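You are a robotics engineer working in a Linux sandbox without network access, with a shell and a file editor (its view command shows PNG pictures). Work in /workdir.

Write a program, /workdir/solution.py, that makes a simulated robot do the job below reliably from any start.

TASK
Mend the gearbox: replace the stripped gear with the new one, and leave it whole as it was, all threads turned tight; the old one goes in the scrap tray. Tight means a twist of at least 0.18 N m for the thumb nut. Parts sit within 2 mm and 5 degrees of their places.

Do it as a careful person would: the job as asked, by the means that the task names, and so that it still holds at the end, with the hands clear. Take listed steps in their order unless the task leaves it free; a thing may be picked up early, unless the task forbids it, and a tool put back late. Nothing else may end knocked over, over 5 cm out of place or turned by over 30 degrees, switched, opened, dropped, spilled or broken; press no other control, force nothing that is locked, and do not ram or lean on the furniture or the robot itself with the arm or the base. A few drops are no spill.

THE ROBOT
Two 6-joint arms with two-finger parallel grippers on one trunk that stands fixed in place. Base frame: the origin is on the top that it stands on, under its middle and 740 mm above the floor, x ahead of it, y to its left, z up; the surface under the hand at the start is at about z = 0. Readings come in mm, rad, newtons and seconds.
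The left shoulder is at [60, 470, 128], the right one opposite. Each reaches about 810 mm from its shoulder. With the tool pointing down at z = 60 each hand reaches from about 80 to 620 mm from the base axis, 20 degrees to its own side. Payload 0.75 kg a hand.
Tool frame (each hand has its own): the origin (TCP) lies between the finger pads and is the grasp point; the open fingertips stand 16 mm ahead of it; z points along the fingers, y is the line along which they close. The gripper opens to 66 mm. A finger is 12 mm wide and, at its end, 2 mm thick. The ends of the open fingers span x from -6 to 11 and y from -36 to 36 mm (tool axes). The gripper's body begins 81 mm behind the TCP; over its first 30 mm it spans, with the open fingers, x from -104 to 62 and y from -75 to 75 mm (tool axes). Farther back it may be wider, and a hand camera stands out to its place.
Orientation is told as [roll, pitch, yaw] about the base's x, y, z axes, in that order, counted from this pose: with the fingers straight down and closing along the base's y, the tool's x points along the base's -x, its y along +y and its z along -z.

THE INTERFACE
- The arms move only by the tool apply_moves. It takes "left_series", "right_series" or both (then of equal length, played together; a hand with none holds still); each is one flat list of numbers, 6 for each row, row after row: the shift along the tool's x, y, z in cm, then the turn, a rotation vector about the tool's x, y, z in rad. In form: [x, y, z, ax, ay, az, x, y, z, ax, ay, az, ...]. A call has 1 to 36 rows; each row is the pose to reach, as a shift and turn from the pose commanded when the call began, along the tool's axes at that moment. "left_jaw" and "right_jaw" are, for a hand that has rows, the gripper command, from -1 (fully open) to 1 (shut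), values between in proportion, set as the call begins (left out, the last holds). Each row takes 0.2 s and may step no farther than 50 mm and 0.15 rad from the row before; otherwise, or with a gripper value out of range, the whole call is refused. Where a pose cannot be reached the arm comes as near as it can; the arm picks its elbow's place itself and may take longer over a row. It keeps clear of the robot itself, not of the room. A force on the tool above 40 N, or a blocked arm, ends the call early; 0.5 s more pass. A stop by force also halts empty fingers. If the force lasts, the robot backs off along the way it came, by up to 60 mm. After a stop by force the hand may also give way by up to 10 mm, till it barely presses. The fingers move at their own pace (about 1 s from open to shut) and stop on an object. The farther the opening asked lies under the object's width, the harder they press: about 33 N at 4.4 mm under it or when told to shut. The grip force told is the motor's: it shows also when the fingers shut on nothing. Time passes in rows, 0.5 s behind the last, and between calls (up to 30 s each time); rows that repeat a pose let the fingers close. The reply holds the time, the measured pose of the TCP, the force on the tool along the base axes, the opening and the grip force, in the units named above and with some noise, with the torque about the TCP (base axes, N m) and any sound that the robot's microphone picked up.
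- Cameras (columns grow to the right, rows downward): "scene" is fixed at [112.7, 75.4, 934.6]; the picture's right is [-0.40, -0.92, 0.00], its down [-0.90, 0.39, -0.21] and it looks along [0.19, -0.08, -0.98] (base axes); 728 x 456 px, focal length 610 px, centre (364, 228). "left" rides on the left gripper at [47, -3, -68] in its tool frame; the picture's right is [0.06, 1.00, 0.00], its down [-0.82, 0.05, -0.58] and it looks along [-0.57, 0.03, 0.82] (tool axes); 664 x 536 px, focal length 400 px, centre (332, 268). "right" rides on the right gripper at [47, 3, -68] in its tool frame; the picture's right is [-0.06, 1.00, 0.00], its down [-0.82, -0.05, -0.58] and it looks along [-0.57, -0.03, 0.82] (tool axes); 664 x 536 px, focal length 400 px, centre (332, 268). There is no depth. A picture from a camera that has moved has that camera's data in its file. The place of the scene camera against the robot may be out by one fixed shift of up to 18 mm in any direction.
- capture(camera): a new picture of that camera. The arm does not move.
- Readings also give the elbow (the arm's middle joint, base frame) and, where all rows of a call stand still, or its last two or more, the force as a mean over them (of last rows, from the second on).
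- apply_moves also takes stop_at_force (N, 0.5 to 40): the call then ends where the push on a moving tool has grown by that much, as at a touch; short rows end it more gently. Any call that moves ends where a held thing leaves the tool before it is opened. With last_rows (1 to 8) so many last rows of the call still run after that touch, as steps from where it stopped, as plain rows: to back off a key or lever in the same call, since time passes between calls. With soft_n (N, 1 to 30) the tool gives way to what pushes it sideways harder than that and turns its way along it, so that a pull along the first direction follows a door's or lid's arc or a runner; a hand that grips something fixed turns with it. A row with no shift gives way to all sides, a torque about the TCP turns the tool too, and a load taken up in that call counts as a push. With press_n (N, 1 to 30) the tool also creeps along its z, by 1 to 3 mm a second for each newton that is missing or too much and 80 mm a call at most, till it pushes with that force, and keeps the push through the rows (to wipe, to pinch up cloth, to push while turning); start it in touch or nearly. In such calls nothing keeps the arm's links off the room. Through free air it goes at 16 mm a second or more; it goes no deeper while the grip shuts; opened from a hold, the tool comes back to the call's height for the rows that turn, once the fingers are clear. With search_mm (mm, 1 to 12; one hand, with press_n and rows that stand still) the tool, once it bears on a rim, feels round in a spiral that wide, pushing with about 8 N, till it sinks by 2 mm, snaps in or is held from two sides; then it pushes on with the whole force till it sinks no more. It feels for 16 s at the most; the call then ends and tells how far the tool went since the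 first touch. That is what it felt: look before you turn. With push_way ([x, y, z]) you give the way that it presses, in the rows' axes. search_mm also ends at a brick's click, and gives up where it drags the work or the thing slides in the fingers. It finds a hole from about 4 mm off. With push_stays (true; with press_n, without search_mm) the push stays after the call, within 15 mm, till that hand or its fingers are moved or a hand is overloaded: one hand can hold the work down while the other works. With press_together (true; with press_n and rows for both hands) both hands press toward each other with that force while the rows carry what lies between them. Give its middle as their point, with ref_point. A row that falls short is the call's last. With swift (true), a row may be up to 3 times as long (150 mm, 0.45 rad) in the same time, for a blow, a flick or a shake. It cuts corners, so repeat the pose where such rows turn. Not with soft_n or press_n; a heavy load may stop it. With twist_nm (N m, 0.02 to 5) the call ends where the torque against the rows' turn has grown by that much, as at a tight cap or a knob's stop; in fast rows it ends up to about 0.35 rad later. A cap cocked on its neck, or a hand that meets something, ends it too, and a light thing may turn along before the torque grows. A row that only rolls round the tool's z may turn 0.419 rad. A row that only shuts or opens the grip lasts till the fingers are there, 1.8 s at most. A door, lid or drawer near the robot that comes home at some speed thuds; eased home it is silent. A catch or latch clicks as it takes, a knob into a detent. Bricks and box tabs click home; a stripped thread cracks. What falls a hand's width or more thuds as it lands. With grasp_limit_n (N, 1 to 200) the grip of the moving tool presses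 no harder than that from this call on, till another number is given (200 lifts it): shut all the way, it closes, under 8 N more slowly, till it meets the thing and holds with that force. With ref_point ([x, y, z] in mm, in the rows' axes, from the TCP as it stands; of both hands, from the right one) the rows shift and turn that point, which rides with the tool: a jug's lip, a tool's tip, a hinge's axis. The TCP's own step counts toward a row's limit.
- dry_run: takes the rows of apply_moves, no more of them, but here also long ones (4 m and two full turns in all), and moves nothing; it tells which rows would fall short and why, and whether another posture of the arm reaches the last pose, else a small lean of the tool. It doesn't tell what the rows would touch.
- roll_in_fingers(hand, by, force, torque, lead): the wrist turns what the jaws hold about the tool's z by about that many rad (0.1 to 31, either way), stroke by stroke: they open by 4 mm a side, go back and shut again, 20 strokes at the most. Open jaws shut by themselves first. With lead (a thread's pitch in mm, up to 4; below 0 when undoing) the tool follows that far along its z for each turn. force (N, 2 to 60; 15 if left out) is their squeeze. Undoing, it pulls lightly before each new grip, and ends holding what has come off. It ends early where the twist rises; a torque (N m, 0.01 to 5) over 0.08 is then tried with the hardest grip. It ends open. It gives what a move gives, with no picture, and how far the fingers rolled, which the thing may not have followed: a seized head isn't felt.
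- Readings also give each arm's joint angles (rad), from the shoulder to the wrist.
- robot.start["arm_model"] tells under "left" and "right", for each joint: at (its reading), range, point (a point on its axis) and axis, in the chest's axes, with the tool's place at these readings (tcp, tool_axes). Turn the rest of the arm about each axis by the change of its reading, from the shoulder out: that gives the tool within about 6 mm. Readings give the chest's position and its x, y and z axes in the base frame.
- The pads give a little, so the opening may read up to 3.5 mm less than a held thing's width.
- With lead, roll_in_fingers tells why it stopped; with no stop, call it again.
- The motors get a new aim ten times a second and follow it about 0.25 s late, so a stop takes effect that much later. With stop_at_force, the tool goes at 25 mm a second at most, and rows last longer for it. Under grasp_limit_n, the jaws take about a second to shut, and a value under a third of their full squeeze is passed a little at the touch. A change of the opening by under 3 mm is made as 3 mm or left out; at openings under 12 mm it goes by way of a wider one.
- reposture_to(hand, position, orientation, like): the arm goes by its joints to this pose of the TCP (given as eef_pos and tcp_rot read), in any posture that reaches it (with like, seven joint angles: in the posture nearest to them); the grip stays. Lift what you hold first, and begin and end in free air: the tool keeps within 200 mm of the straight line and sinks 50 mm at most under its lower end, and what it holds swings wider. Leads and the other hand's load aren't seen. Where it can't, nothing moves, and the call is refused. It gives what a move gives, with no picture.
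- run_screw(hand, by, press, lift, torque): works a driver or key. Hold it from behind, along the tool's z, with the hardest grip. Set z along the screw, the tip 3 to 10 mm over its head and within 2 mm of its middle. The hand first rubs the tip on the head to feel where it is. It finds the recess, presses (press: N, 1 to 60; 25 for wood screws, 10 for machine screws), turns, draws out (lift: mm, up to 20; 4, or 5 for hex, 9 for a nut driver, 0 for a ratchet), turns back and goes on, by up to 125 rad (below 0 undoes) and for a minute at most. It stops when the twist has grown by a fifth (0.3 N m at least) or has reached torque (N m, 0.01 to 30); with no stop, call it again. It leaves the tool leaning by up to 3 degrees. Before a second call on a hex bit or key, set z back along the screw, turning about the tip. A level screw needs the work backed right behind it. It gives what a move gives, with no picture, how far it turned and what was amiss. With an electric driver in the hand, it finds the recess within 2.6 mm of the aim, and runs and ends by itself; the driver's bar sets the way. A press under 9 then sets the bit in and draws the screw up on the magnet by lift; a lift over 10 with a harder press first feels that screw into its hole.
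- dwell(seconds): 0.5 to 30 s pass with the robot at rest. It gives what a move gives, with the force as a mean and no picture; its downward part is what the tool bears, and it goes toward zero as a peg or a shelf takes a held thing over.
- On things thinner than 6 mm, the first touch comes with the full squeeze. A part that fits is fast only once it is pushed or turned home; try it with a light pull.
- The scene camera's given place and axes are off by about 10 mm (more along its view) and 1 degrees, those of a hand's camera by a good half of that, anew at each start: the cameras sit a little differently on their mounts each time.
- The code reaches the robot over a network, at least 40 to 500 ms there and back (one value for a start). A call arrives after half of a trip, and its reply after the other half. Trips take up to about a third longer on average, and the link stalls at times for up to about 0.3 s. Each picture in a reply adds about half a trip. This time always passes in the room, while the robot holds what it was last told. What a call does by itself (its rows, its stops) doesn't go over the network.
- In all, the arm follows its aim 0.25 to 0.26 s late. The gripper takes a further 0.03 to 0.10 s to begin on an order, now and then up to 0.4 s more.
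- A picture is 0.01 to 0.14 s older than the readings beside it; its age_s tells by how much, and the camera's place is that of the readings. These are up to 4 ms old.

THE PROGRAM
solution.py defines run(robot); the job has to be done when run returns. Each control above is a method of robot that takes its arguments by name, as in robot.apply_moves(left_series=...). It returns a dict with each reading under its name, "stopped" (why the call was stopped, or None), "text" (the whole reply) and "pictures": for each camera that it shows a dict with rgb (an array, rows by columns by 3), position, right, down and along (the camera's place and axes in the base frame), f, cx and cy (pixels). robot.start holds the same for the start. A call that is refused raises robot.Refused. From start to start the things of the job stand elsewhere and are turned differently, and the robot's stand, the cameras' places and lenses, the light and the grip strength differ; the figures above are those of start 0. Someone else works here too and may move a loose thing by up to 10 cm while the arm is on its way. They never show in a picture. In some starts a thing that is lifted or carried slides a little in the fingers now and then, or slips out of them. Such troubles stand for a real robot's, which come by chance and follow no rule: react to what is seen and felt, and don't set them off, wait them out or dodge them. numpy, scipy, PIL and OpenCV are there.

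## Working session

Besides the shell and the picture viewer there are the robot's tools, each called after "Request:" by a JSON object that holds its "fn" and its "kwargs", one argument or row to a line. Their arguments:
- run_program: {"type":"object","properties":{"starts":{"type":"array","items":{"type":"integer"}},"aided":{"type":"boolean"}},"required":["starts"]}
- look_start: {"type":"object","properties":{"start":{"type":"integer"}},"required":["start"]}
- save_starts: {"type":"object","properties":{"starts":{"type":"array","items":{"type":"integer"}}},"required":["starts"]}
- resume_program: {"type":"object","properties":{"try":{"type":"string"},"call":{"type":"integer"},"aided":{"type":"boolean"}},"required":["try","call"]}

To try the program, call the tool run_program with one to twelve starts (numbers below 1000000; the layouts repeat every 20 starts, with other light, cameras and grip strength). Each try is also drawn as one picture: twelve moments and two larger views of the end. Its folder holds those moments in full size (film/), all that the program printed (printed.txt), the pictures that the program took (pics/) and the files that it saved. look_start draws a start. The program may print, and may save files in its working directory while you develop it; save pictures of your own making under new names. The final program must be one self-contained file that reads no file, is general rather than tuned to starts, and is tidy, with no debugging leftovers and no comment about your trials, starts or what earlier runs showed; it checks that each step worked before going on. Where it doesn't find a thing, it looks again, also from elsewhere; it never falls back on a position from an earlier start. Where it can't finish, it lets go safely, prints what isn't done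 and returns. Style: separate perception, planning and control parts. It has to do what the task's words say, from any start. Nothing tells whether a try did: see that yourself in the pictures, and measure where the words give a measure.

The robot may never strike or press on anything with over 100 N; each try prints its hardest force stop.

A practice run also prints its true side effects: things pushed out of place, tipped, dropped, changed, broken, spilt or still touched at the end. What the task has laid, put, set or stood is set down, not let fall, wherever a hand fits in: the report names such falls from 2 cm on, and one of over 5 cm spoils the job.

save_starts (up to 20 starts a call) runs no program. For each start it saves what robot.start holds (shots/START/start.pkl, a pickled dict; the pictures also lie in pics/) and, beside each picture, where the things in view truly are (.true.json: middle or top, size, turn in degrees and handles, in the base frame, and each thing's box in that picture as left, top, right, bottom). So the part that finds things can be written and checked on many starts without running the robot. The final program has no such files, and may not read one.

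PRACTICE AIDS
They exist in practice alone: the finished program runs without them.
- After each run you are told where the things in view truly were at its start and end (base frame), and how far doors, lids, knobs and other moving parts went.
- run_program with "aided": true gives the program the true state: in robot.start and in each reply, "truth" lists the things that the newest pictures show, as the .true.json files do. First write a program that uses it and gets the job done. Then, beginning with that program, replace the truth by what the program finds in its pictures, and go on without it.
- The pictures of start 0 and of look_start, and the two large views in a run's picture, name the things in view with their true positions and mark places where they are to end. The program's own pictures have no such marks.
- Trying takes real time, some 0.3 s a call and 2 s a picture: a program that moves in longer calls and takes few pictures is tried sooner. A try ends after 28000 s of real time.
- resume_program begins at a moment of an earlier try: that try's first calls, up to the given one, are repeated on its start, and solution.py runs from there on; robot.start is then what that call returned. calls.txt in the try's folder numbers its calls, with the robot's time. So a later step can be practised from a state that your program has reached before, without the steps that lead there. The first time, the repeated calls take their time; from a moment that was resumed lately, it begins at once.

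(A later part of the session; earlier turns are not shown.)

Request:
{"fn": "run_program", "kwargs": {
  "starts": [712,713,714,715,716,717,719,720,721,722,723,744]
}}

```text
start 712: the program ran to its end; ended at 1271 s after 769 calls; force stops 0; side effects: none; picture: runs/062_start712/film.png
truly, at the start (base frame, mm): gearbox housing middle [324.0, 47.0, 58.0], turned -84.0 degrees; new gear middle [313.0, 368.0, 20.0], turned -75.0 degrees; blue gear middle [307.0, 55.0, 65.0], turned -84.0 degrees; red gear middle [311.0, 16.0, 73.0], turned -84.0 degrees; bridge bar middle [307.0, 55.0, 89.0], turned -84.0 degrees; thumb nut middle [297.0, 149.0, 100.0], turned -84.0 degrees; thumb nut middle [317.0, -38.0, 100.0], turned -84.0 degrees; stripped gear middle [303.0, 94.0, 57.0], turned -84.0 degrees; scrap top [384.0, -170.0, 14.0], turned -87.0 degrees; scrap tray middle [384.0, -170.0, 23.0], turned -87.0 degrees; repair board middle [371.0, 97.0, 9.0], turned -87.0 degrees; gearbox leaflet middle [639.0, 118.0, 133.0], turned -90.0 degrees; duster middle [425.0, -421.0, 16.0], its own corners [[347.0, -471.0, 1.0], [319.0, -394.0, 10.0], [513.0, -411.0, 1.0], [427.0, -510.0, 4.0]], 30% lying open
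truly, at the end (base frame, mm): gearbox housing middle [325.0, 47.0, 58.0], turned -84.0 degrees; new gear middle [304.0, 94.0, 57.0], turned -133.0 degrees; blue gear middle [307.0, 55.0, 65.0], turned -87.0 degrees; red gear middle [312.0, 16.0, 73.0], turned -87.0 degrees; bridge bar middle [308.0, 55.0, 89.0], turned -84.0 degrees; thumb nut middle [298.0, 149.0, 100.0], turned 177.0 degrees; thumb nut middle [317.0, -38.0, 100.0], turned -128.0 degrees; stripped gear middle [383.0, -169.0, 24.0], turned -116.0 degrees; scrap top [384.0, -170.0, 14.0], turned -87.0 degrees; duster middle [425.0, -421.0, 16.0], its own corners [[347.0, -471.0, 1.0], [319.0, -394.0, 10.0], [513.0, -411.0, 1.0], [427.0, -510.0, 4.0]], 30% lying open; scrap tray middle [384.0, -170.0, 23.0], turned -87.0 degrees; orange club t-shirt middle [400.0, 613.0, 39.0], its own corners (two of the hem, then the upper outer ends) [[404.0, 694.0, 6.0], [423.0, 618.0, 5.0], [301.0, 597.0, 5.0], [473.0, 674.0, 7.0]], the middle of its top edge [347.0, 521.0, 6.0], 17% lying open; laundry tub middle [390.0, 622.0, 45.0], turned -180.0 degrees; repair board middle [372.0, 97.0, 9.0], turned -87.0 degrees
The left nut is tight: it took 0.30 N m.
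The right nut is tight: it took 0.30 N m.

start 713: the program ran to its end; ended at 1641 s after 772 calls; force stops 0; side effects: none; picture: runs/062_start713/film.png
truly, at the start (base frame, mm): gearbox housing middle [303.0, 25.0, 58.0], turned -91.0 degrees; new gear middle [284.0, 361.0, 20.0], turned 14.0 degrees; blue gear middle [286.0, 35.0, 65.0], turned -91.0 degrees; red gear middle [286.0, -4.0, 73.0], turned -91.0 degrees; bridge bar middle [286.0, 35.0, 89.0], turned -91.0 degrees; thumb nut middle [287.0, 129.0, 100.0], turned -91.0 degrees; thumb nut middle [285.0, -59.0, 100.0], turned -91.0 degrees; stripped gear middle [287.0, 74.0, 57.0], turned -91.0 degrees; scrap top [331.0, -174.0, 14.0], turned -87.0 degrees; scrap tray middle [331.0, -174.0, 23.0], turned -87.0 degrees; repair board middle [316.0, 94.0, 9.0], turned -87.0 degrees; gearbox leaflet middle [606.0, 87.0, 133.0], turned -93.0 degrees; duster middle [375.0, -421.0, 16.0], its own corners [[297.0, -471.0, 1.0], [269.0, -394.0, 10.0], [463.0, -411.0, 1.0], [377.0, -510.0, 4.0]], 30% lying open
truly, at the end (base frame, mm): gearbox housing middle [303.0, 25.0, 58.0], turned -91.0 degrees; new gear middle [286.0, 74.0, 57.0], turned -31.0 degrees; blue gear middle [286.0, 35.0, 65.0], turned -94.0 degrees; red gear middle [286.0, -4.0, 73.0], turned -94.0 degrees; bridge bar middle [286.0, 35.0, 89.0], turned -90.0 degrees; thumb nut middle [287.0, 129.0, 100.0], turned 180.0 degrees; thumb nut middle [285.0, -59.0, 100.0], turned -111.0 degrees; stripped gear middle [332.0, -173.0, 24.0], turned -115.0 degrees; scrap top [331.0, -174.0, 14.0], turned -87.0 degrees; duster middle [375.0, -421.0, 16.0], its own corners [[297.0, -471.0, 1.0], [269.0, -394.0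, 10.0], [463.0, -411.0, 1.0], [377.0, -510.0, 4.0]], 30% lying open; scrap tray middle [331.0, -174.0, 23.0], turned -87.0 degrees; orange club t-shirt middle [350.0, 613.0, 39.0], its own corners (two of the hem, then the upper outer ends) [[354.0, 694.0, 6.0], [373.0, 618.0, 5.0], [251.0, 597.0, 5.0], [423.0, 674.0, 7.0]], the middle of its top edge [297.0, 521.0, 6.0], 17% lying open; laundry tub middle [340.0, 622.0, 45.0], turned -180.0 degrees; repair board middle [316.0, 94.0, 9.0], turned -87.0 degrees
Setback: the new gear is not where it was.
The left nut is tight: it took 0.31 N m.
The right nut is tight: it took 0.31 N m.

start 714: the program ran to its end; ended at 1421 s after 807 calls; force stops 0; side effects: none; picture: runs/062_start714/film.png
truly, at the start (base frame, mm): gearbox housing middle [334.0, 0.0, 58.0], turned -77.0 degrees; new gear middle [348.0, 266.0, 20.0], turned 136.0 degrees; blue gear middle [316.0, 6.0, 65.0], turned -77.0 degrees; red gear middle [325.0, -32.0, 73.0], turned -77.0 degrees; bridge bar middle [316.0, 6.0, 89.0], turned -77.0 degrees; thumb nut middle [295.0, 98.0, 100.0], turned -77.0 degrees; thumb nut middle [337.0, -86.0, 100.0], turned -77.0 degrees; stripped gear middle [307.0, 44.0, 57.0], turned -77.0 degrees; scrap top [373.0, -234.0, 14.0], turned -89.0 degrees; scrap tray middle [373.0, -234.0, 23.0], turned -89.0 degrees; repair board middle [368.0, 34.0, 9.0], turned -89.0 degrees; gearbox leaflet middle [643.0, 41.0, 133.0], turned -85.0 degrees; duster middle [424.0, -521.0, 16.0], its own corners [[346.0, -571.0, 1.0], [319.0, -495.0, 10.0], [513.0, -511.0, 1.0], [427.0, -610.0, 4.0]], 30% lying open
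truly, at the end (base frame, mm): gearbox housing middle [334.0, 0.0, 58.0], turned -77.0 degrees; new gear middle [307.0, 44.0, 57.0], turned 104.0 degrees; blue gear middle [316.0, 6.0, 65.0], turned 26.0 degrees; red gear middle [325.0, -32.0, 73.0], turned -80.0 degrees; bridge bar middle [316.0, 6.0, 89.0], turned -78.0 degrees; thumb nut middle [295.0, 98.0, 100.0], turned -167.0 degrees; thumb nut middle [336.0, -86.0, 100.0], turned -85.0 degrees; stripped gear middle [374.0, -233.0, 24.0], turned -116.0 degrees; scrap top [373.0, -234.0, 14.0], turned -89.0 degrees; orange club t-shirt middle [400.0, 513.0, 39.0], its own corners (two of the hem, then the upper outer ends) [[405.0, 594.0, 6.0], [423.0, 518.0, 5.0], [302.0, 497.0, 5.0], [473.0, 574.0, 7.0]], the middle of its top edge [348.0, 421.0, 6.0], 17% lying open; scrap tray middle [373.0, -234.0, 23.0], turned -89.0 degrees; laundry tub middle [390.0, 522.0, 45.0], turned 180.0 degrees; duster middle [424.0, -521.0, 16.0], its own corners [[346.0, -571.0, 1.0], [319.0, -495.0, 10.0], [513.0, -511.0, 1.0], [427.0, -610.0, 4.0]], 30% lying open; repair board middle [368.0, 34.0, 9.0], turned -89.0 degrees
Setback: the blue gear is not where it was.
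The left nut is tight: it took 0.27 N m.
The right nut is tight: it took 0.31 N m.

start 715: the program ran to its end; ended at 1580 s after 786 calls; force stops 0; side effects: none; picture: runs/062_start715/film.png
truly, at the start (base frame, mm): gearbox housing middle [395.0, -9.0, 58.0], turned -117.0 degrees; new gear middle [336.0, 261.0, 20.0], turned 65.0 degrees; blue gear middle [385.0, 8.0, 65.0], turned -117.0 degrees; red gear middle [367.0, -27.0, 73.0], turned -117.0 degrees; bridge bar middle [385.0, 8.0, 89.0], turned -117.0 degrees; thumb nut middle [427.0, 92.0, 100.0], turned -117.0 degrees; thumb nut middle [342.0, -76.0, 100.0], turned -117.0 degrees; stripped gear middle [402.0, 42.0, 57.0], turned -117.0 degrees; scrap top [369.0, -223.0, 14.0], turned -89.0 degrees; scrap tray middle [369.0, -223.0, 23.0], turned -89.0 degrees; repair board middle [365.0, 45.0, 9.0], turned -89.0 degrees; gearbox leaflet middle [655.0, 61.0, 133.0], turned -87.0 degrees; duster middle [424.0, -471.0, 16.0], its own corners [[346.0, -521.0, 1.0], [319.0, -445.0, 10.0], [513.0, -461.0, 1.0], [427.0, -560.0, 4.0]], 30% lying open
truly, at the end (base frame, mm): gearbox housing middle [395.0, -9.0, 58.0], turned -117.0 degrees; new gear middle [402.0, 42.0, 57.0], turned -6.0 degrees; blue gear middle [384.0, 8.0, 65.0], turned -119.0 degrees; red gear middle [367.0, -27.0, 73.0], turned -119.0 degrees; bridge bar middle [384.0, 7.0, 89.0], turned -117.0 degrees; thumb nut middle [427.0, 92.0, 100.0], turned 135.0 degrees; thumb nut middle [342.0, -76.0, 100.0], turned 62.0 degrees; stripped gear middle [370.0, -223.0, 24.0], turned -107.0 degrees; scrap top [369.0, -223.0, 14.0], turned -89.0 degrees; scrap tray middle [369.0, -223.0, 23.0], turned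 -89.0 degrees; duster middle [424.0, -471.0, 16.0], its own corners [[346.0, -521.0, 1.0], [319.0, -445.0, 10.0], [513.0, -461.0, 1.0], [427.0, -560.0, 4.0]], 30% lying open; laundry tub middle [390.0, 572.0, 45.0], turned 180.0 degrees; repair board middle [365.0, 45.0, 9.0], turned -89.0 degrees
The left nut is tight: it took 0.28 N m.
The right nut is tight: it took 0.35 N m.

start 716: the program ran to its end; ended at 1273 s after 774 calls; force stops 0; side effects: none; picture: runs/062_start716/film.png
truly, at the start (base frame, mm): gearbox housing middle [380.0, 24.0, 58.0], turned -80.0 degrees; new gear middle [339.0, 280.0, 20.0], turned 79.0 degrees; blue gear middle [362.0, 31.0, 65.0], turned -80.0 degrees; red gear middle [369.0, -7.0, 73.0], turned -80.0 degrees; bridge bar middle [362.0, 31.0, 89.0], turned -80.0 degrees; thumb nut middle [346.0, 124.0, 100.0], turned -80.0 degrees; thumb nut middle [379.0, -61.0, 100.0], turned -80.0 degrees; stripped gear middle [356.0, 70.0, 57.0], turned -80.0 degrees; scrap top [384.0, -208.0, 14.0], turned -88.0 degrees; scrap tray middle [384.0, -208.0, 23.0], turned -88.0 degrees; repair board middle [375.0, 60.0, 9.0], turned -88.0 degrees; gearbox leaflet middle [643.0, 36.0, 133.0], turned -91.0 degrees; duster middle [425.0, -471.0, 16.0], its own corners [[347.0, -521.0, 1.0], [319.0, -444.0, 10.0], [513.0, -461.0, 1.0], [427.0, -560.0, 4.0]], 30% lying open
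truly, at the end (base frame, mm): gearbox housing middle [380.0, 24.0, 58.0], turned -80.0 degrees; new gear middle [356.0, 70.0, 57.0], turned 43.0 degrees; blue gear middle [362.0, 32.0, 65.0], turned -83.0 degrees; red gear middle [369.0, -7.0, 73.0], turned -83.0 degrees; bridge bar middle [362.0, 32.0, 89.0], turned -80.0 degrees; thumb nut middle [346.0, 124.0, 100.0], turned -175.0 degrees; thumb nut middle [379.0, -61.0, 100.0], turned -101.0 degrees; stripped gear middle [384.0, -208.0, 24.0], turned -115.0 degrees; scrap top [385.0, -208.0, 14.0], turned -88.0 degrees; duster middle [425.0, -471.0, 16.0], its own corners [[347.0, -521.0, 1.0], [319.0, -444.0, 10.0], [513.0, -461.0, 1.0], [427.0, -560.0, 4.0]], 30% lying open; scrap tray middle [385.0, -208.0, 23.0], turned -88.0 degrees; orange club t-shirt middle [400.0, 563.0, 39.0], its own corners (two of the hem, then the upper outer ends) [[404.0, 644.0, 6.0], [423.0, 568.0, 5.0], [301.0, 547.0, 5.0], [473.0, 624.0, 7.0]], the middle of its top edge [347.0, 471.0, 6.0], 17% lying open; laundry tub middle [390.0, 572.0, 45.0], turned -180.0 degrees; repair board middle [375.0, 60.0, 9.0], turned -88.0 degrees
The left nut is tight: it took 0.28 N m.
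The right nut is tight: it took 0.29 N m.

start 717: the program ran to its end; ended at 1408 s after 719 calls; force stops 0; side effects: none; picture: runs/062_start717/film.png
truly, at the start (base frame, mm): gearbox housing middle [351.0, 30.0, 58.0], turned -108.0 degrees; new gear middle [225.0, 221.0, 20.0], turned 151.0 degrees; blue gear middle [338.0, 45.0, 65.0], turned -108.0 degrees; red gear middle [326.0, 8.0, 73.0], turned -108.0 degrees; bridge bar middle [338.0, 45.0, 89.0], turned -108.0 degrees; thumb nut middle [367.0, 134.0, 100.0], turned -108.0 degrees; thumb nut middle [309.0, -44.0, 100.0], turned -108.0 degrees; stripped gear middle [350.0, 82.0, 57.0], turned -108.0 degrees; scrap top [377.0, -195.0, 14.0], turned -87.0 degrees; scrap tray middle [377.0, -195.0, 23.0], turned -87.0 degrees; repair board middle [361.0, 73.0, 9.0], turned -87.0 degrees; gearbox leaflet middle [651.0, 5.0, 133.0], turned -85.0 degrees; duster middle [424.0, -471.0, 16.0], its own corners [[346.0, -521.0, 1.0], [319.0, -445.0, 10.0], [513.0, -461.0, 1.0], [427.0, -560.0, 4.0]], 30% lying open
truly, at the end (base frame, mm): gearbox housing middle [350.0, 30.0, 58.0], turned -108.0 degrees; new gear middle [350.0, 81.0, 57.0], turned 87.0 degrees; blue gear middle [338.0, 44.0, 65.0], turned -88.0 degrees; red gear middle [326.0, 8.0, 73.0], turned -111.0 degrees; bridge bar middle [338.0, 44.0, 89.0], turned -108.0 degrees; thumb nut middle [367.0, 134.0, 100.0], turned 116.0 degrees; thumb nut middle [309.0, -45.0, 100.0], turned -140.0 degrees; stripped gear middle [378.0, -194.0, 24.0], turned -119.0 degrees; scrap top [377.0, -195.0, 14.0], turned -87.0 degrees; duster middle [424.0, -471.0, 16.0], its own corners [[346.0, -521.0, 1.0], [319.0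, -445.0, 10.0], [513.0, -461.0, 1.0], [427.0, -560.0, 4.0]], 30% lying open; orange club t-shirt middle [400.0, 563.0, 39.0], its own corners (two of the hem, then the upper outer ends) [[405.0, 644.0, 6.0], [423.0, 568.0, 5.0], [302.0, 547.0, 5.0], [473.0, 624.0, 7.0]], the middle of its top edge [348.0, 471.0, 6.0], 17% lying open; scrap tray middle [377.0, -195.0, 23.0], turned -87.0 degrees; laundry tub middle [390.0, 572.0, 45.0], turned 180.0 degrees; repair board middle [361.0, 72.0, 9.0], turned -87.0 degrees
Setback: the stripped gear has been moved.
The left nut is tight: it took 0.31 N m.
The right nut is tight: it took 0.34 N m.

start 719: the program ran to its end; ended at 1598 s after 797 calls; force stops 0; side effects: none; picture: runs/062_start719/film.png
truly, at the start (base frame, mm): gearbox housing middle [379.0, 74.0, 58.0], turned -91.0 degrees; new gear middle [304.0, 260.0, 27.0], turned -88.0 degrees; blue gear middle [363.0, 85.0, 65.0], turned -91.0 degrees; red gear middle [362.0, 46.0, 73.0], turned -91.0 degrees; bridge bar middle [363.0, 85.0, 89.0], turned -91.0 degrees; thumb nut middle [366.0, 179.0, 100.0], turned -91.0 degrees; thumb nut middle [361.0, -9.0, 100.0], turned -91.0 degrees; stripped gear middle [364.0, 124.0, 57.0], turned -91.0 degrees; scrap top [381.0, -196.0, 14.0], turned -88.0 degrees; repair board middle [371.0, 72.0, 9.0], turned -88.0 degrees; scrap tray middle [381.0, -196.0, 23.0], turned -88.0 degrees; gearbox leaflet middle [646.0, 91.0, 133.0], turned -89.0 degrees; duster middle [425.0, -421.0, 16.0], its own corners [[347.0, -471.0, 1.0], [319.0, -394.0, 10.0], [513.0, -411.0, 1.0], [427.0, -510.0, 4.0]], 30% lying open
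truly, at the end (base frame, mm): gearbox housing middle [379.0, 73.0, 58.0], turned -92.0 degrees; new gear middle [364.0, 122.0, 57.0], turned -136.0 degrees; blue gear middle [363.0, 84.0, 65.0], turned -95.0 degrees; red gear middle [362.0, 45.0, 73.0], turned -95.0 degrees; bridge bar middle [362.0, 84.0, 89.0], turned -92.0 degrees; thumb nut middle [366.0, 178.0, 100.0], turned -177.0 degrees; thumb nut middle [360.0, -10.0, 100.0], turned -141.0 degrees; stripped gear middle [381.0, -196.0, 24.0], turned -92.0 degrees; duster middle [425.0, -421.0, 16.0], its own corners [[347.0, -471.0, 1.0], [319.0, -394.0, 10.0], [513.0, -411.0, 1.0], [427.0, -510.0, 4.0]], 30% lying open; scrap tray middle [381.0, -196.0, 23.0], turned -88.0 degrees; orange club t-shirt middle [400.0, 613.0, 39.0], its own corners (two of the hem, then the upper outer ends) [[404.0, 694.0, 6.0], [423.0, 618.0, 5.0], [301.0, 597.0, 5.0], [473.0, 674.0, 7.0]], the middle of its top edge [347.0, 521.0, 6.0], 17% lying open; laundry tub middle [390.0, 622.0, 45.0], turned -180.0 degrees; repair board middle [371.0, 72.0, 9.0], turned -88.0 degrees
Setback: the part slipped out of the fingers.
The left nut is tight: it took 0.28 N m.
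The right nut is tight: it took 0.29 N m.

start 720: the program ran to its end; ended at 1457 s after 733 calls; force stops 0; side effects: none; picture: runs/062_start720/film.png
truly, at the start (base frame, mm): gearbox housing middle [326.0, 35.0, 58.0], turned -100.0 degrees; new gear middle [167.0, 261.0, 16.0], turned -119.0 degrees; blue gear middle [312.0, 48.0, 65.0], turned -100.0 degrees; red gear middle [305.0, 10.0, 73.0], turned -100.0 degrees; bridge bar middle [312.0, 48.0, 89.0], turned -100.0 degrees; thumb nut middle [328.0, 141.0, 100.0], turned -100.0 degrees; thumb nut middle [296.0, -45.0, 100.0], turned -100.0 degrees; stripped gear middle [318.0, 87.0, 57.0], turned -100.0 degrees; scrap top [324.0, -167.0, 14.0], turned -90.0 degrees; repair board middle [325.0, 101.0, 9.0], turned -90.0 degrees; scrap tray middle [324.0, -167.0, 23.0], turned -90.0 degrees; gearbox leaflet middle [581.0, 71.0, 133.0], turned -89.0 degrees; duster middle [375.0, -421.0, 16.0], its own corners [[297.0, -471.0, 1.0], [269.0, -394.0, 10.0], [463.0, -411.0, 1.0], [377.0, -510.0, 4.0]], 30% lying open
truly, at the end (base frame, mm): gearbox housing middle [326.0, 35.0, 58.0], turned -100.0 degrees; new gear middle [318.0, 86.0, 57.0], turned -129.0 degrees; blue gear middle [312.0, 48.0, 65.0], turned -80.0 degrees; red gear middle [305.0, 10.0, 73.0], turned -80.0 degrees; bridge bar middle [311.0, 48.0, 89.0], turned -100.0 degrees; thumb nut middle [328.0, 140.0, 100.0], turned 165.0 degrees; thumb nut middle [296.0, -45.0, 100.0], turned -58.0 degrees; stripped gear middle [324.0, -166.0, 24.0], turned -138.0 degrees; scrap top [324.0, -167.0, 14.0], turned -90.0 degrees; duster middle [375.0, -421.0, 16.0], its own corners [[297.0, -471.0, 1.0], [269.0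, -394.0, 10.0], [463.0, -411.0, 1.0], [377.0, -510.0, 4.0]], 30% lying open; scrap tray middle [324.0, -167.0, 23.0], turned -90.0 degrees; orange club t-shirt middle [350.0, 613.0, 39.0], its own corners (two of the hem, then the upper outer ends) [[354.0, 694.0, 6.0], [373.0, 618.0, 5.0], [251.0, 597.0, 5.0], [423.0, 674.0, 7.0]], the middle of its top edge [297.0, 521.0, 6.0], 17% lying open; laundry tub middle [340.0, 622.0, 45.0], turned -180.0 degrees; repair board middle [325.0, 100.0, 9.0], turned -90.0 degrees
The left nut is tight: it took 0.29 N m.
Setback: the right nut is not where it was.
The right nut is tight: it took 0.28 N m.

start 721: the program ran to its end; ended at 1238 s after 724 calls; force stops 0; side effects: none; picture: runs/062_start721/film.png
truly, at the start (base frame, mm): gearbox housing middle [319.0, 55.0, 58.0], turned -81.0 degrees; new gear middle [339.0, 263.0, 20.0], turned -61.0 degrees; blue gear middle [301.0, 62.0, 65.0], turned -81.0 degrees; red gear middle [307.0, 24.0, 73.0], turned -81.0 degrees; bridge bar middle [301.0, 62.0, 89.0], turned -81.0 degrees; thumb nut middle [285.0, 155.0, 100.0], turned -81.0 degrees; thumb nut middle [316.0, -30.0, 100.0], turned -81.0 degrees; stripped gear middle [294.0, 101.0, 57.0], turned -81.0 degrees; scrap top [368.0, -200.0, 14.0], turned -88.0 degrees; repair board middle [360.0, 68.0, 9.0], turned -88.0 degrees; scrap tray middle [368.0, -200.0, 23.0], turned -88.0 degrees; gearbox leaflet middle [647.0, 22.0, 133.0], turned -83.0 degrees
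truly, at the end (base frame, mm): gearbox housing middle [319.0, 55.0, 58.0], turned -81.0 degrees; new gear middle [294.0, 101.0, 57.0], turned -94.0 degrees; blue gear middle [301.0, 63.0, 65.0], turned -89.0 degrees; red gear middle [307.0, 24.0, 73.0], turned -84.0 degrees; bridge bar middle [301.0, 63.0, 89.0], turned -81.0 degrees; thumb nut middle [286.0, 155.0, 100.0], turned -169.0 degrees; thumb nut middle [316.0, -30.0, 100.0], turned -93.0 degrees; stripped gear middle [368.0, -201.0, 24.0], turned -121.0 degrees; scrap top [368.0, -200.0, 14.0], turned -88.0 degrees; duster middle [424.0, -471.0, 16.0], its own corners [[346.0, -521.0, 1.0], [319.0, -445.0, 10.0], [513.0, -461.0, 1.0], [427.0, -560.0, 4.0]], 30% lying open; scrap tray middle [368.0, -200.0, 23.0], turned -88.0 degrees; laundry tub middle [390.0, 572.0, 45.0], turned 180.0 degrees; repair board middle [360.0, 68.0, 9.0], turned -88.0 degrees
The left nut is tight: it took 0.28 N m.
The right nut is tight: it took 0.29 N m.

start 722: the program ran to its end; ended at 1280 s after 721 calls; force stops 0; side effects: none; picture: runs/062_start722/film.png
truly, at the start (base frame, mm): gearbox housing middle [324.0, 82.0, 58.0], turned -96.0 degrees; new gear middle [309.0, 336.0, 20.0], turned 76.0 degrees; blue gear middle [309.0, 94.0, 65.0], turned -96.0 degrees; red gear middle [305.0, 55.0, 73.0], turned -96.0 degrees; bridge bar middle [309.0, 94.0, 89.0], turned -96.0 degrees; thumb nut middle [319.0, 187.0, 100.0], turned -96.0 degrees; thumb nut middle [299.0, 0.0, 100.0], turned -96.0 degrees; stripped gear middle [313.0, 132.0, 57.0], turned -96.0 degrees; scrap top [325.0, -168.0, 14.0], turned -90.0 degrees; scrap tray middle [325.0, -168.0, 23.0], turned -90.0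 degrees; repair board middle [325.0, 100.0, 9.0], turned -90.0 degrees; gearbox leaflet middle [589.0, 150.0, 133.0], turned -89.0 degrees; duster middle [375.0, -421.0, 16.0], its own corners [[297.0, -471.0, 1.0], [269.0, -394.0, 10.0], [463.0, -411.0, 1.0], [377.0, -510.0, 4.0]], 30% lying open
truly, at the end (base frame, mm): gearbox housing middle [325.0, 82.0, 58.0], turned -96.0 degrees; new gear middle [314.0, 132.0, 57.0], turned 21.0 degrees; blue gear middle [309.0, 94.0, 65.0], turned -99.0 degrees; red gear middle [305.0, 55.0, 73.0], turned -99.0 degrees; bridge bar middle [310.0, 94.0, 89.0], turned -96.0 degrees; thumb nut middle [320.0, 187.0, 100.0], turned 108.0 degrees; thumb nut middle [299.0, 0.0, 100.0], turned -126.0 degrees; stripped gear middle [327.0, -168.0, 24.0], turned -115.0 degrees; scrap top [325.0, -168.0, 14.0], turned -90.0 degrees; duster middle [375.0, -421.0, 16.0], its own corners [[297.0, -471.0, 1.0], [269.0, -394.0, 10.0], [463.0, -411.0, 1.0], [377.0, -510.0, 4.0]], 30% lying open; scrap tray middle [325.0, -168.0, 23.0], turned -90.0 degrees; orange club t-shirt middle [350.0, 613.0, 39.0], its own corners (two of the hem, then the upper outer ends) [[354.0, 694.0, 6.0], [373.0, 618.0, 5.0], [251.0, 597.0, 5.0], [423.0, 674.0, 7.0]], the middle of its top edge [297.0, 521.0, 6.0], 17% lying open; laundry tub middle [340.0, 622.0, 45.0], turned -180.0 degrees; repair board middle [325.0, 100.0, 9.0], turned -90.0 degrees; gearbox leaflet middle [589.0, 150.0, 133.0], turned -89.0 degrees
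Setback: the new gear is not where it was.
The left nut is tight: it took 0.28 N m.
The right nut is tight: it took 0.30 N m.

start 723: the program ran to its end; ended at 1263 s after 721 calls; force stops 0; side effects: none; picture: runs/062_start723/film.png
truly, at the start (base frame, mm): gearbox housing middle [342.0, 49.0, 58.0], turned -95.0 degrees; new gear middle [215.0, 221.0, 16.0], turned 95.0 degrees; blue gear middle [326.0, 61.0, 65.0], turned -95.0 degrees; red gear middle [323.0, 22.0, 73.0], turned -95.0 degrees; bridge bar middle [326.0, 61.0, 89.0], turned -95.0 degrees; thumb nut middle [334.0, 154.0, 100.0], turned -95.0 degrees; thumb nut middle [319.0, -33.0, 100.0], turned -95.0 degrees; stripped gear middle [330.0, 100.0, 57.0], turned -95.0 degrees; scrap top [375.0, -218.0, 14.0], turned -90.0 degrees; repair board middle [375.0, 50.0, 9.0], turned -90.0 degrees; scrap tray middle [375.0, -218.0, 23.0], turned -90.0 degrees; gearbox leaflet middle [658.0, 15.0, 133.0], turned -87.0 degrees; duster middle [424.0, -471.0, 16.0], its own corners [[346.0, -521.0, 1.0], [319.0, -445.0, 10.0], [513.0, -461.0, 1.0], [427.0, -560.0, 4.0]], 30% lying open
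truly, at the end (base frame, mm): gearbox housing middle [342.0, 49.0, 58.0], turned -95.0 degrees; new gear middle [330.0, 100.0, 57.0], turned 69.0 degrees; blue gear middle [327.0, 60.0, 65.0], turned -98.0 degrees; red gear middle [324.0, 22.0, 73.0], turned -98.0 degrees; bridge bar middle [326.0, 61.0, 89.0], turned -95.0 degrees; thumb nut middle [334.0, 154.0, 100.0], turned 170.0 degrees; thumb nut middle [319.0, -33.0, 100.0], turned -115.0 degrees; stripped gear middle [377.0, -218.0, 24.0], turned -93.0 degrees; scrap top [375.0, -218.0, 14.0], turned -90.0 degrees; duster middle [424.0, -471.0, 16.0], its own corners [[346.0, -521.0, 1.0], [319.0, -445.0, 10.0], [513.0, -461.0, 1.0], [427.0, -560.0, 4.0]], 30% lying open; scrap tray middle [375.0, -218.0, 23.0], turned -90.0 degrees; orange club t-shirt middle [400.0, 563.0, 39.0], its own corners (two of the hem, then the upper outer ends) [[405.0, 644.0, 6.0], [423.0, 568.0, 5.0], [302.0, 547.0, 5.0], [473.0, 624.0, 7.0]], the middle of its top edge [348.0, 471.0, 6.0], 17% lying open; laundry tub middle [390.0, 572.0, 45.0], turned 180.0 degrees; repair board middle [375.0, 50.0, 9.0], turned -90.0 degrees
The left nut is tight: it took 0.27 N m.
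The right nut is tight: it took 0.31 N m.

start 744: the program ran to its end; ended at 1452 s after 811 calls; force stops 0; side effects: none; picture: runs/062_start744/film.png
truly, at the start (base frame, mm): gearbox housing middle [381.0, -17.0, 58.0], turned -102.0 degrees; new gear middle [353.0, 188.0, 24.0], turned 133.0 degrees; blue gear middle [367.0, -4.0, 65.0], turned -102.0 degrees; red gear middle [359.0, -42.0, 73.0], turned -102.0 degrees; bridge bar middle [367.0, -4.0, 89.0], turned -102.0 degrees; thumb nut middle [386.0, 88.0, 100.0], turned -102.0 degrees; thumb nut middle [348.0, -96.0, 100.0], turned -102.0 degrees; stripped gear middle [375.0, 34.0, 57.0], turned -102.0 degrees; scrap top [385.0, -257.0, 14.0], turned -89.0 degrees; repair board middle [380.0, 11.0, 9.0], turned -89.0 degrees; scrap tray middle [385.0, -257.0, 23.0], turned -89.0 degrees; gearbox leaflet middle [656.0, 24.0, 133.0], turned -90.0 degrees; duster middle [425.0, -521.0, 16.0], its own corners [[347.0, -571.0, 1.0], [319.0, -494.0, 10.0], [513.0, -511.0, 1.0], [427.0, -610.0, 4.0]], 30% lying open
truly, at the end (base frame, mm): gearbox housing middle [381.0, -17.0, 58.0], turned -102.0 degrees; new gear middle [374.0, 34.0, 57.0], turned 78.0 degrees; blue gear middle [367.0, -4.0, 65.0], turned -104.0 degrees; red gear middle [359.0, -43.0, 73.0], turned -105.0 degrees; bridge bar middle [366.0, -5.0, 89.0], turned -102.0 degrees; thumb nut middle [386.0, 88.0, 100.0], turned 162.0 degrees; thumb nut middle [348.0, -96.0, 100.0], turned -125.0 degrees; stripped gear middle [384.0, -257.0, 24.0], turned 114.0 degrees; scrap top [385.0, -257.0, 14.0], turned -89.0 degrees; orange club t-shirt middle [400.0, 513.0, 39.0], its own corners (two of the hem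, then the upper outer ends) [[404.0, 594.0, 6.0], [423.0, 518.0, 5.0], [301.0, 497.0, 5.0], [473.0, 574.0, 7.0]], the middle of its top edge [347.0, 421.0, 6.0], 17% lying open; scrap tray middle [385.0, -257.0, 23.0], turned -89.0 degrees; laundry tub middle [390.0, 522.0, 45.0], turned -180.0 degrees; duster middle [425.0, -521.0, 16.0], its own corners [[347.0, -571.0, 1.0], [319.0, -494.0, 10.0], [513.0, -511.0, 1.0], [427.0, -610.0, 4.0]], 30% lying open
Setback: the right camera does not make out the gearbox.
Setback: the right nut cannot be made out on its stud.
Setback: the stripped gear is not where it was.
The left nut is tight: it took 0.30 N m.
The right nut is tight: it took 0.31 N m.
```

View /workdir/runs/062_start744/film.png

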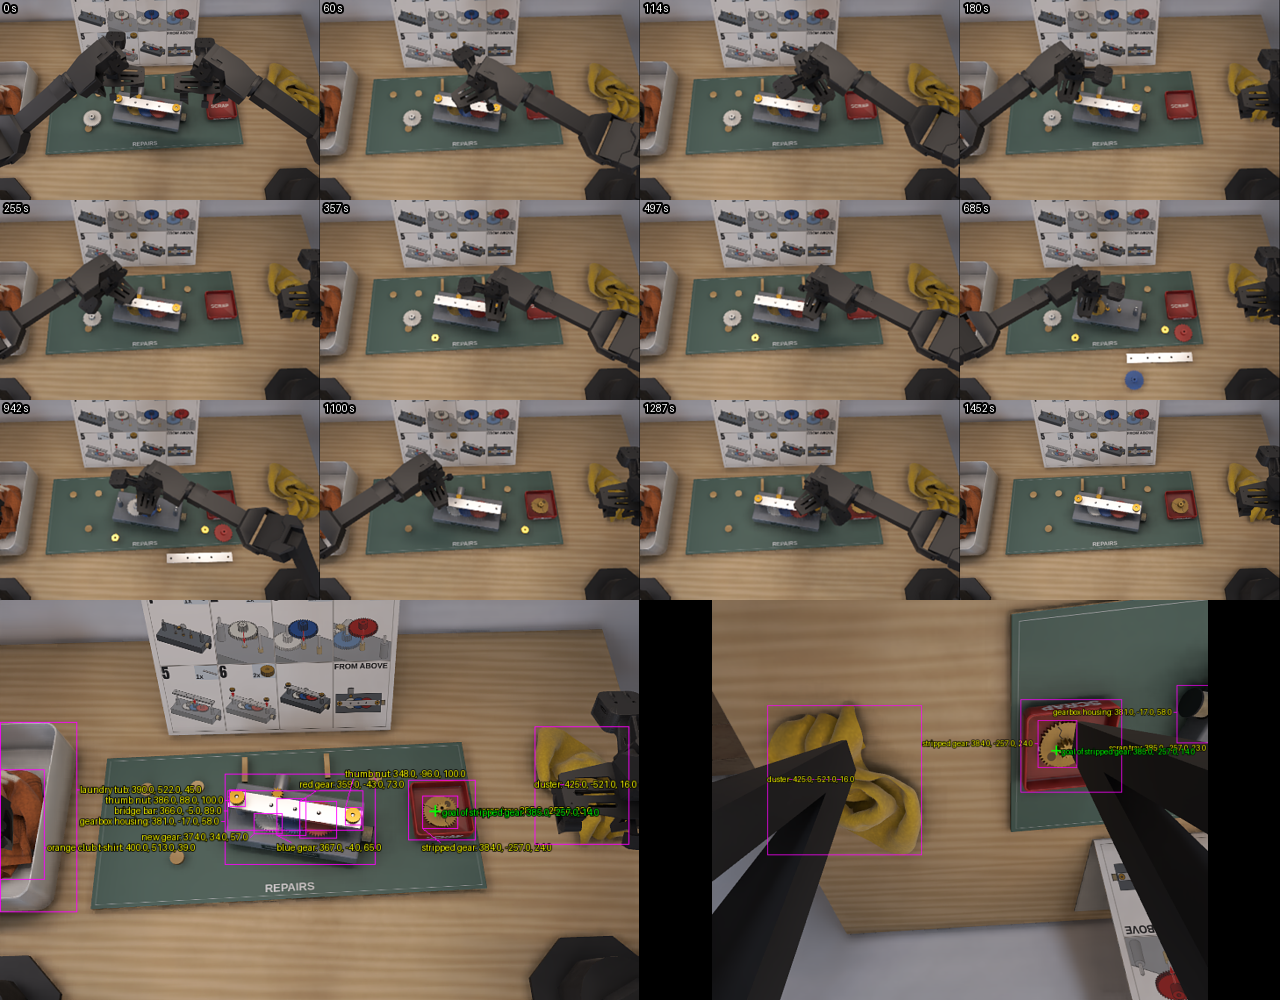

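```bash
cd /workdir; md5sum solution.py runs/062_start744/solution.py; cat runs/06[12]_start*/printed.txt | grep -o 'took [0-9.]*' | sort | uniq -c; grep Setback runs/06[12]_start*/printed.txt | sed 's/runs.06._//; s/.printed.txt//'; grep -l "Not done" runs/06[12]_start*/printed.txt
```

```text
0deb3a66c5049a88f9a3288744e31dc5  solution.py
0deb3a66c5049a88f9a3288744e31dc5  runs/062_start744/solution.py
      4 took 0.27
      8 took 0.28
     11 took 0.29
      8 took 0.30
      9 took 0.31
      5 took 0.32
      1 took 0.33
      1 took 0.34
      1 took 0.35
start624:Setback: the bar does not go on.
start624:Setback: the right nut has been moved.
start629:Setback: the part slipped out of the fingers.
start629:Setback: the part slipped out of the fingers.
start629:Setback: the red gear has been moved.
start638:Setback: the part slipped out of the fingers.
start671:Setback: the right nut has been moved.
start713:Setback: the new gear is not where it was.
start714:Setback: the blue gear is not where it was.
start717:Setback: the stripped gear has been moved.
start719:Setback: the part slipped out of the fingers.
start720:Setback: the right nut is not where it was.
start722:Setback: the new gear is not where it was.
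start744:Setback: the right camera does not make out the gearbox.
start744:Setback: the right nut cannot be made out on its stud.
start744:Setback: the stripped gear is not where it was.
```

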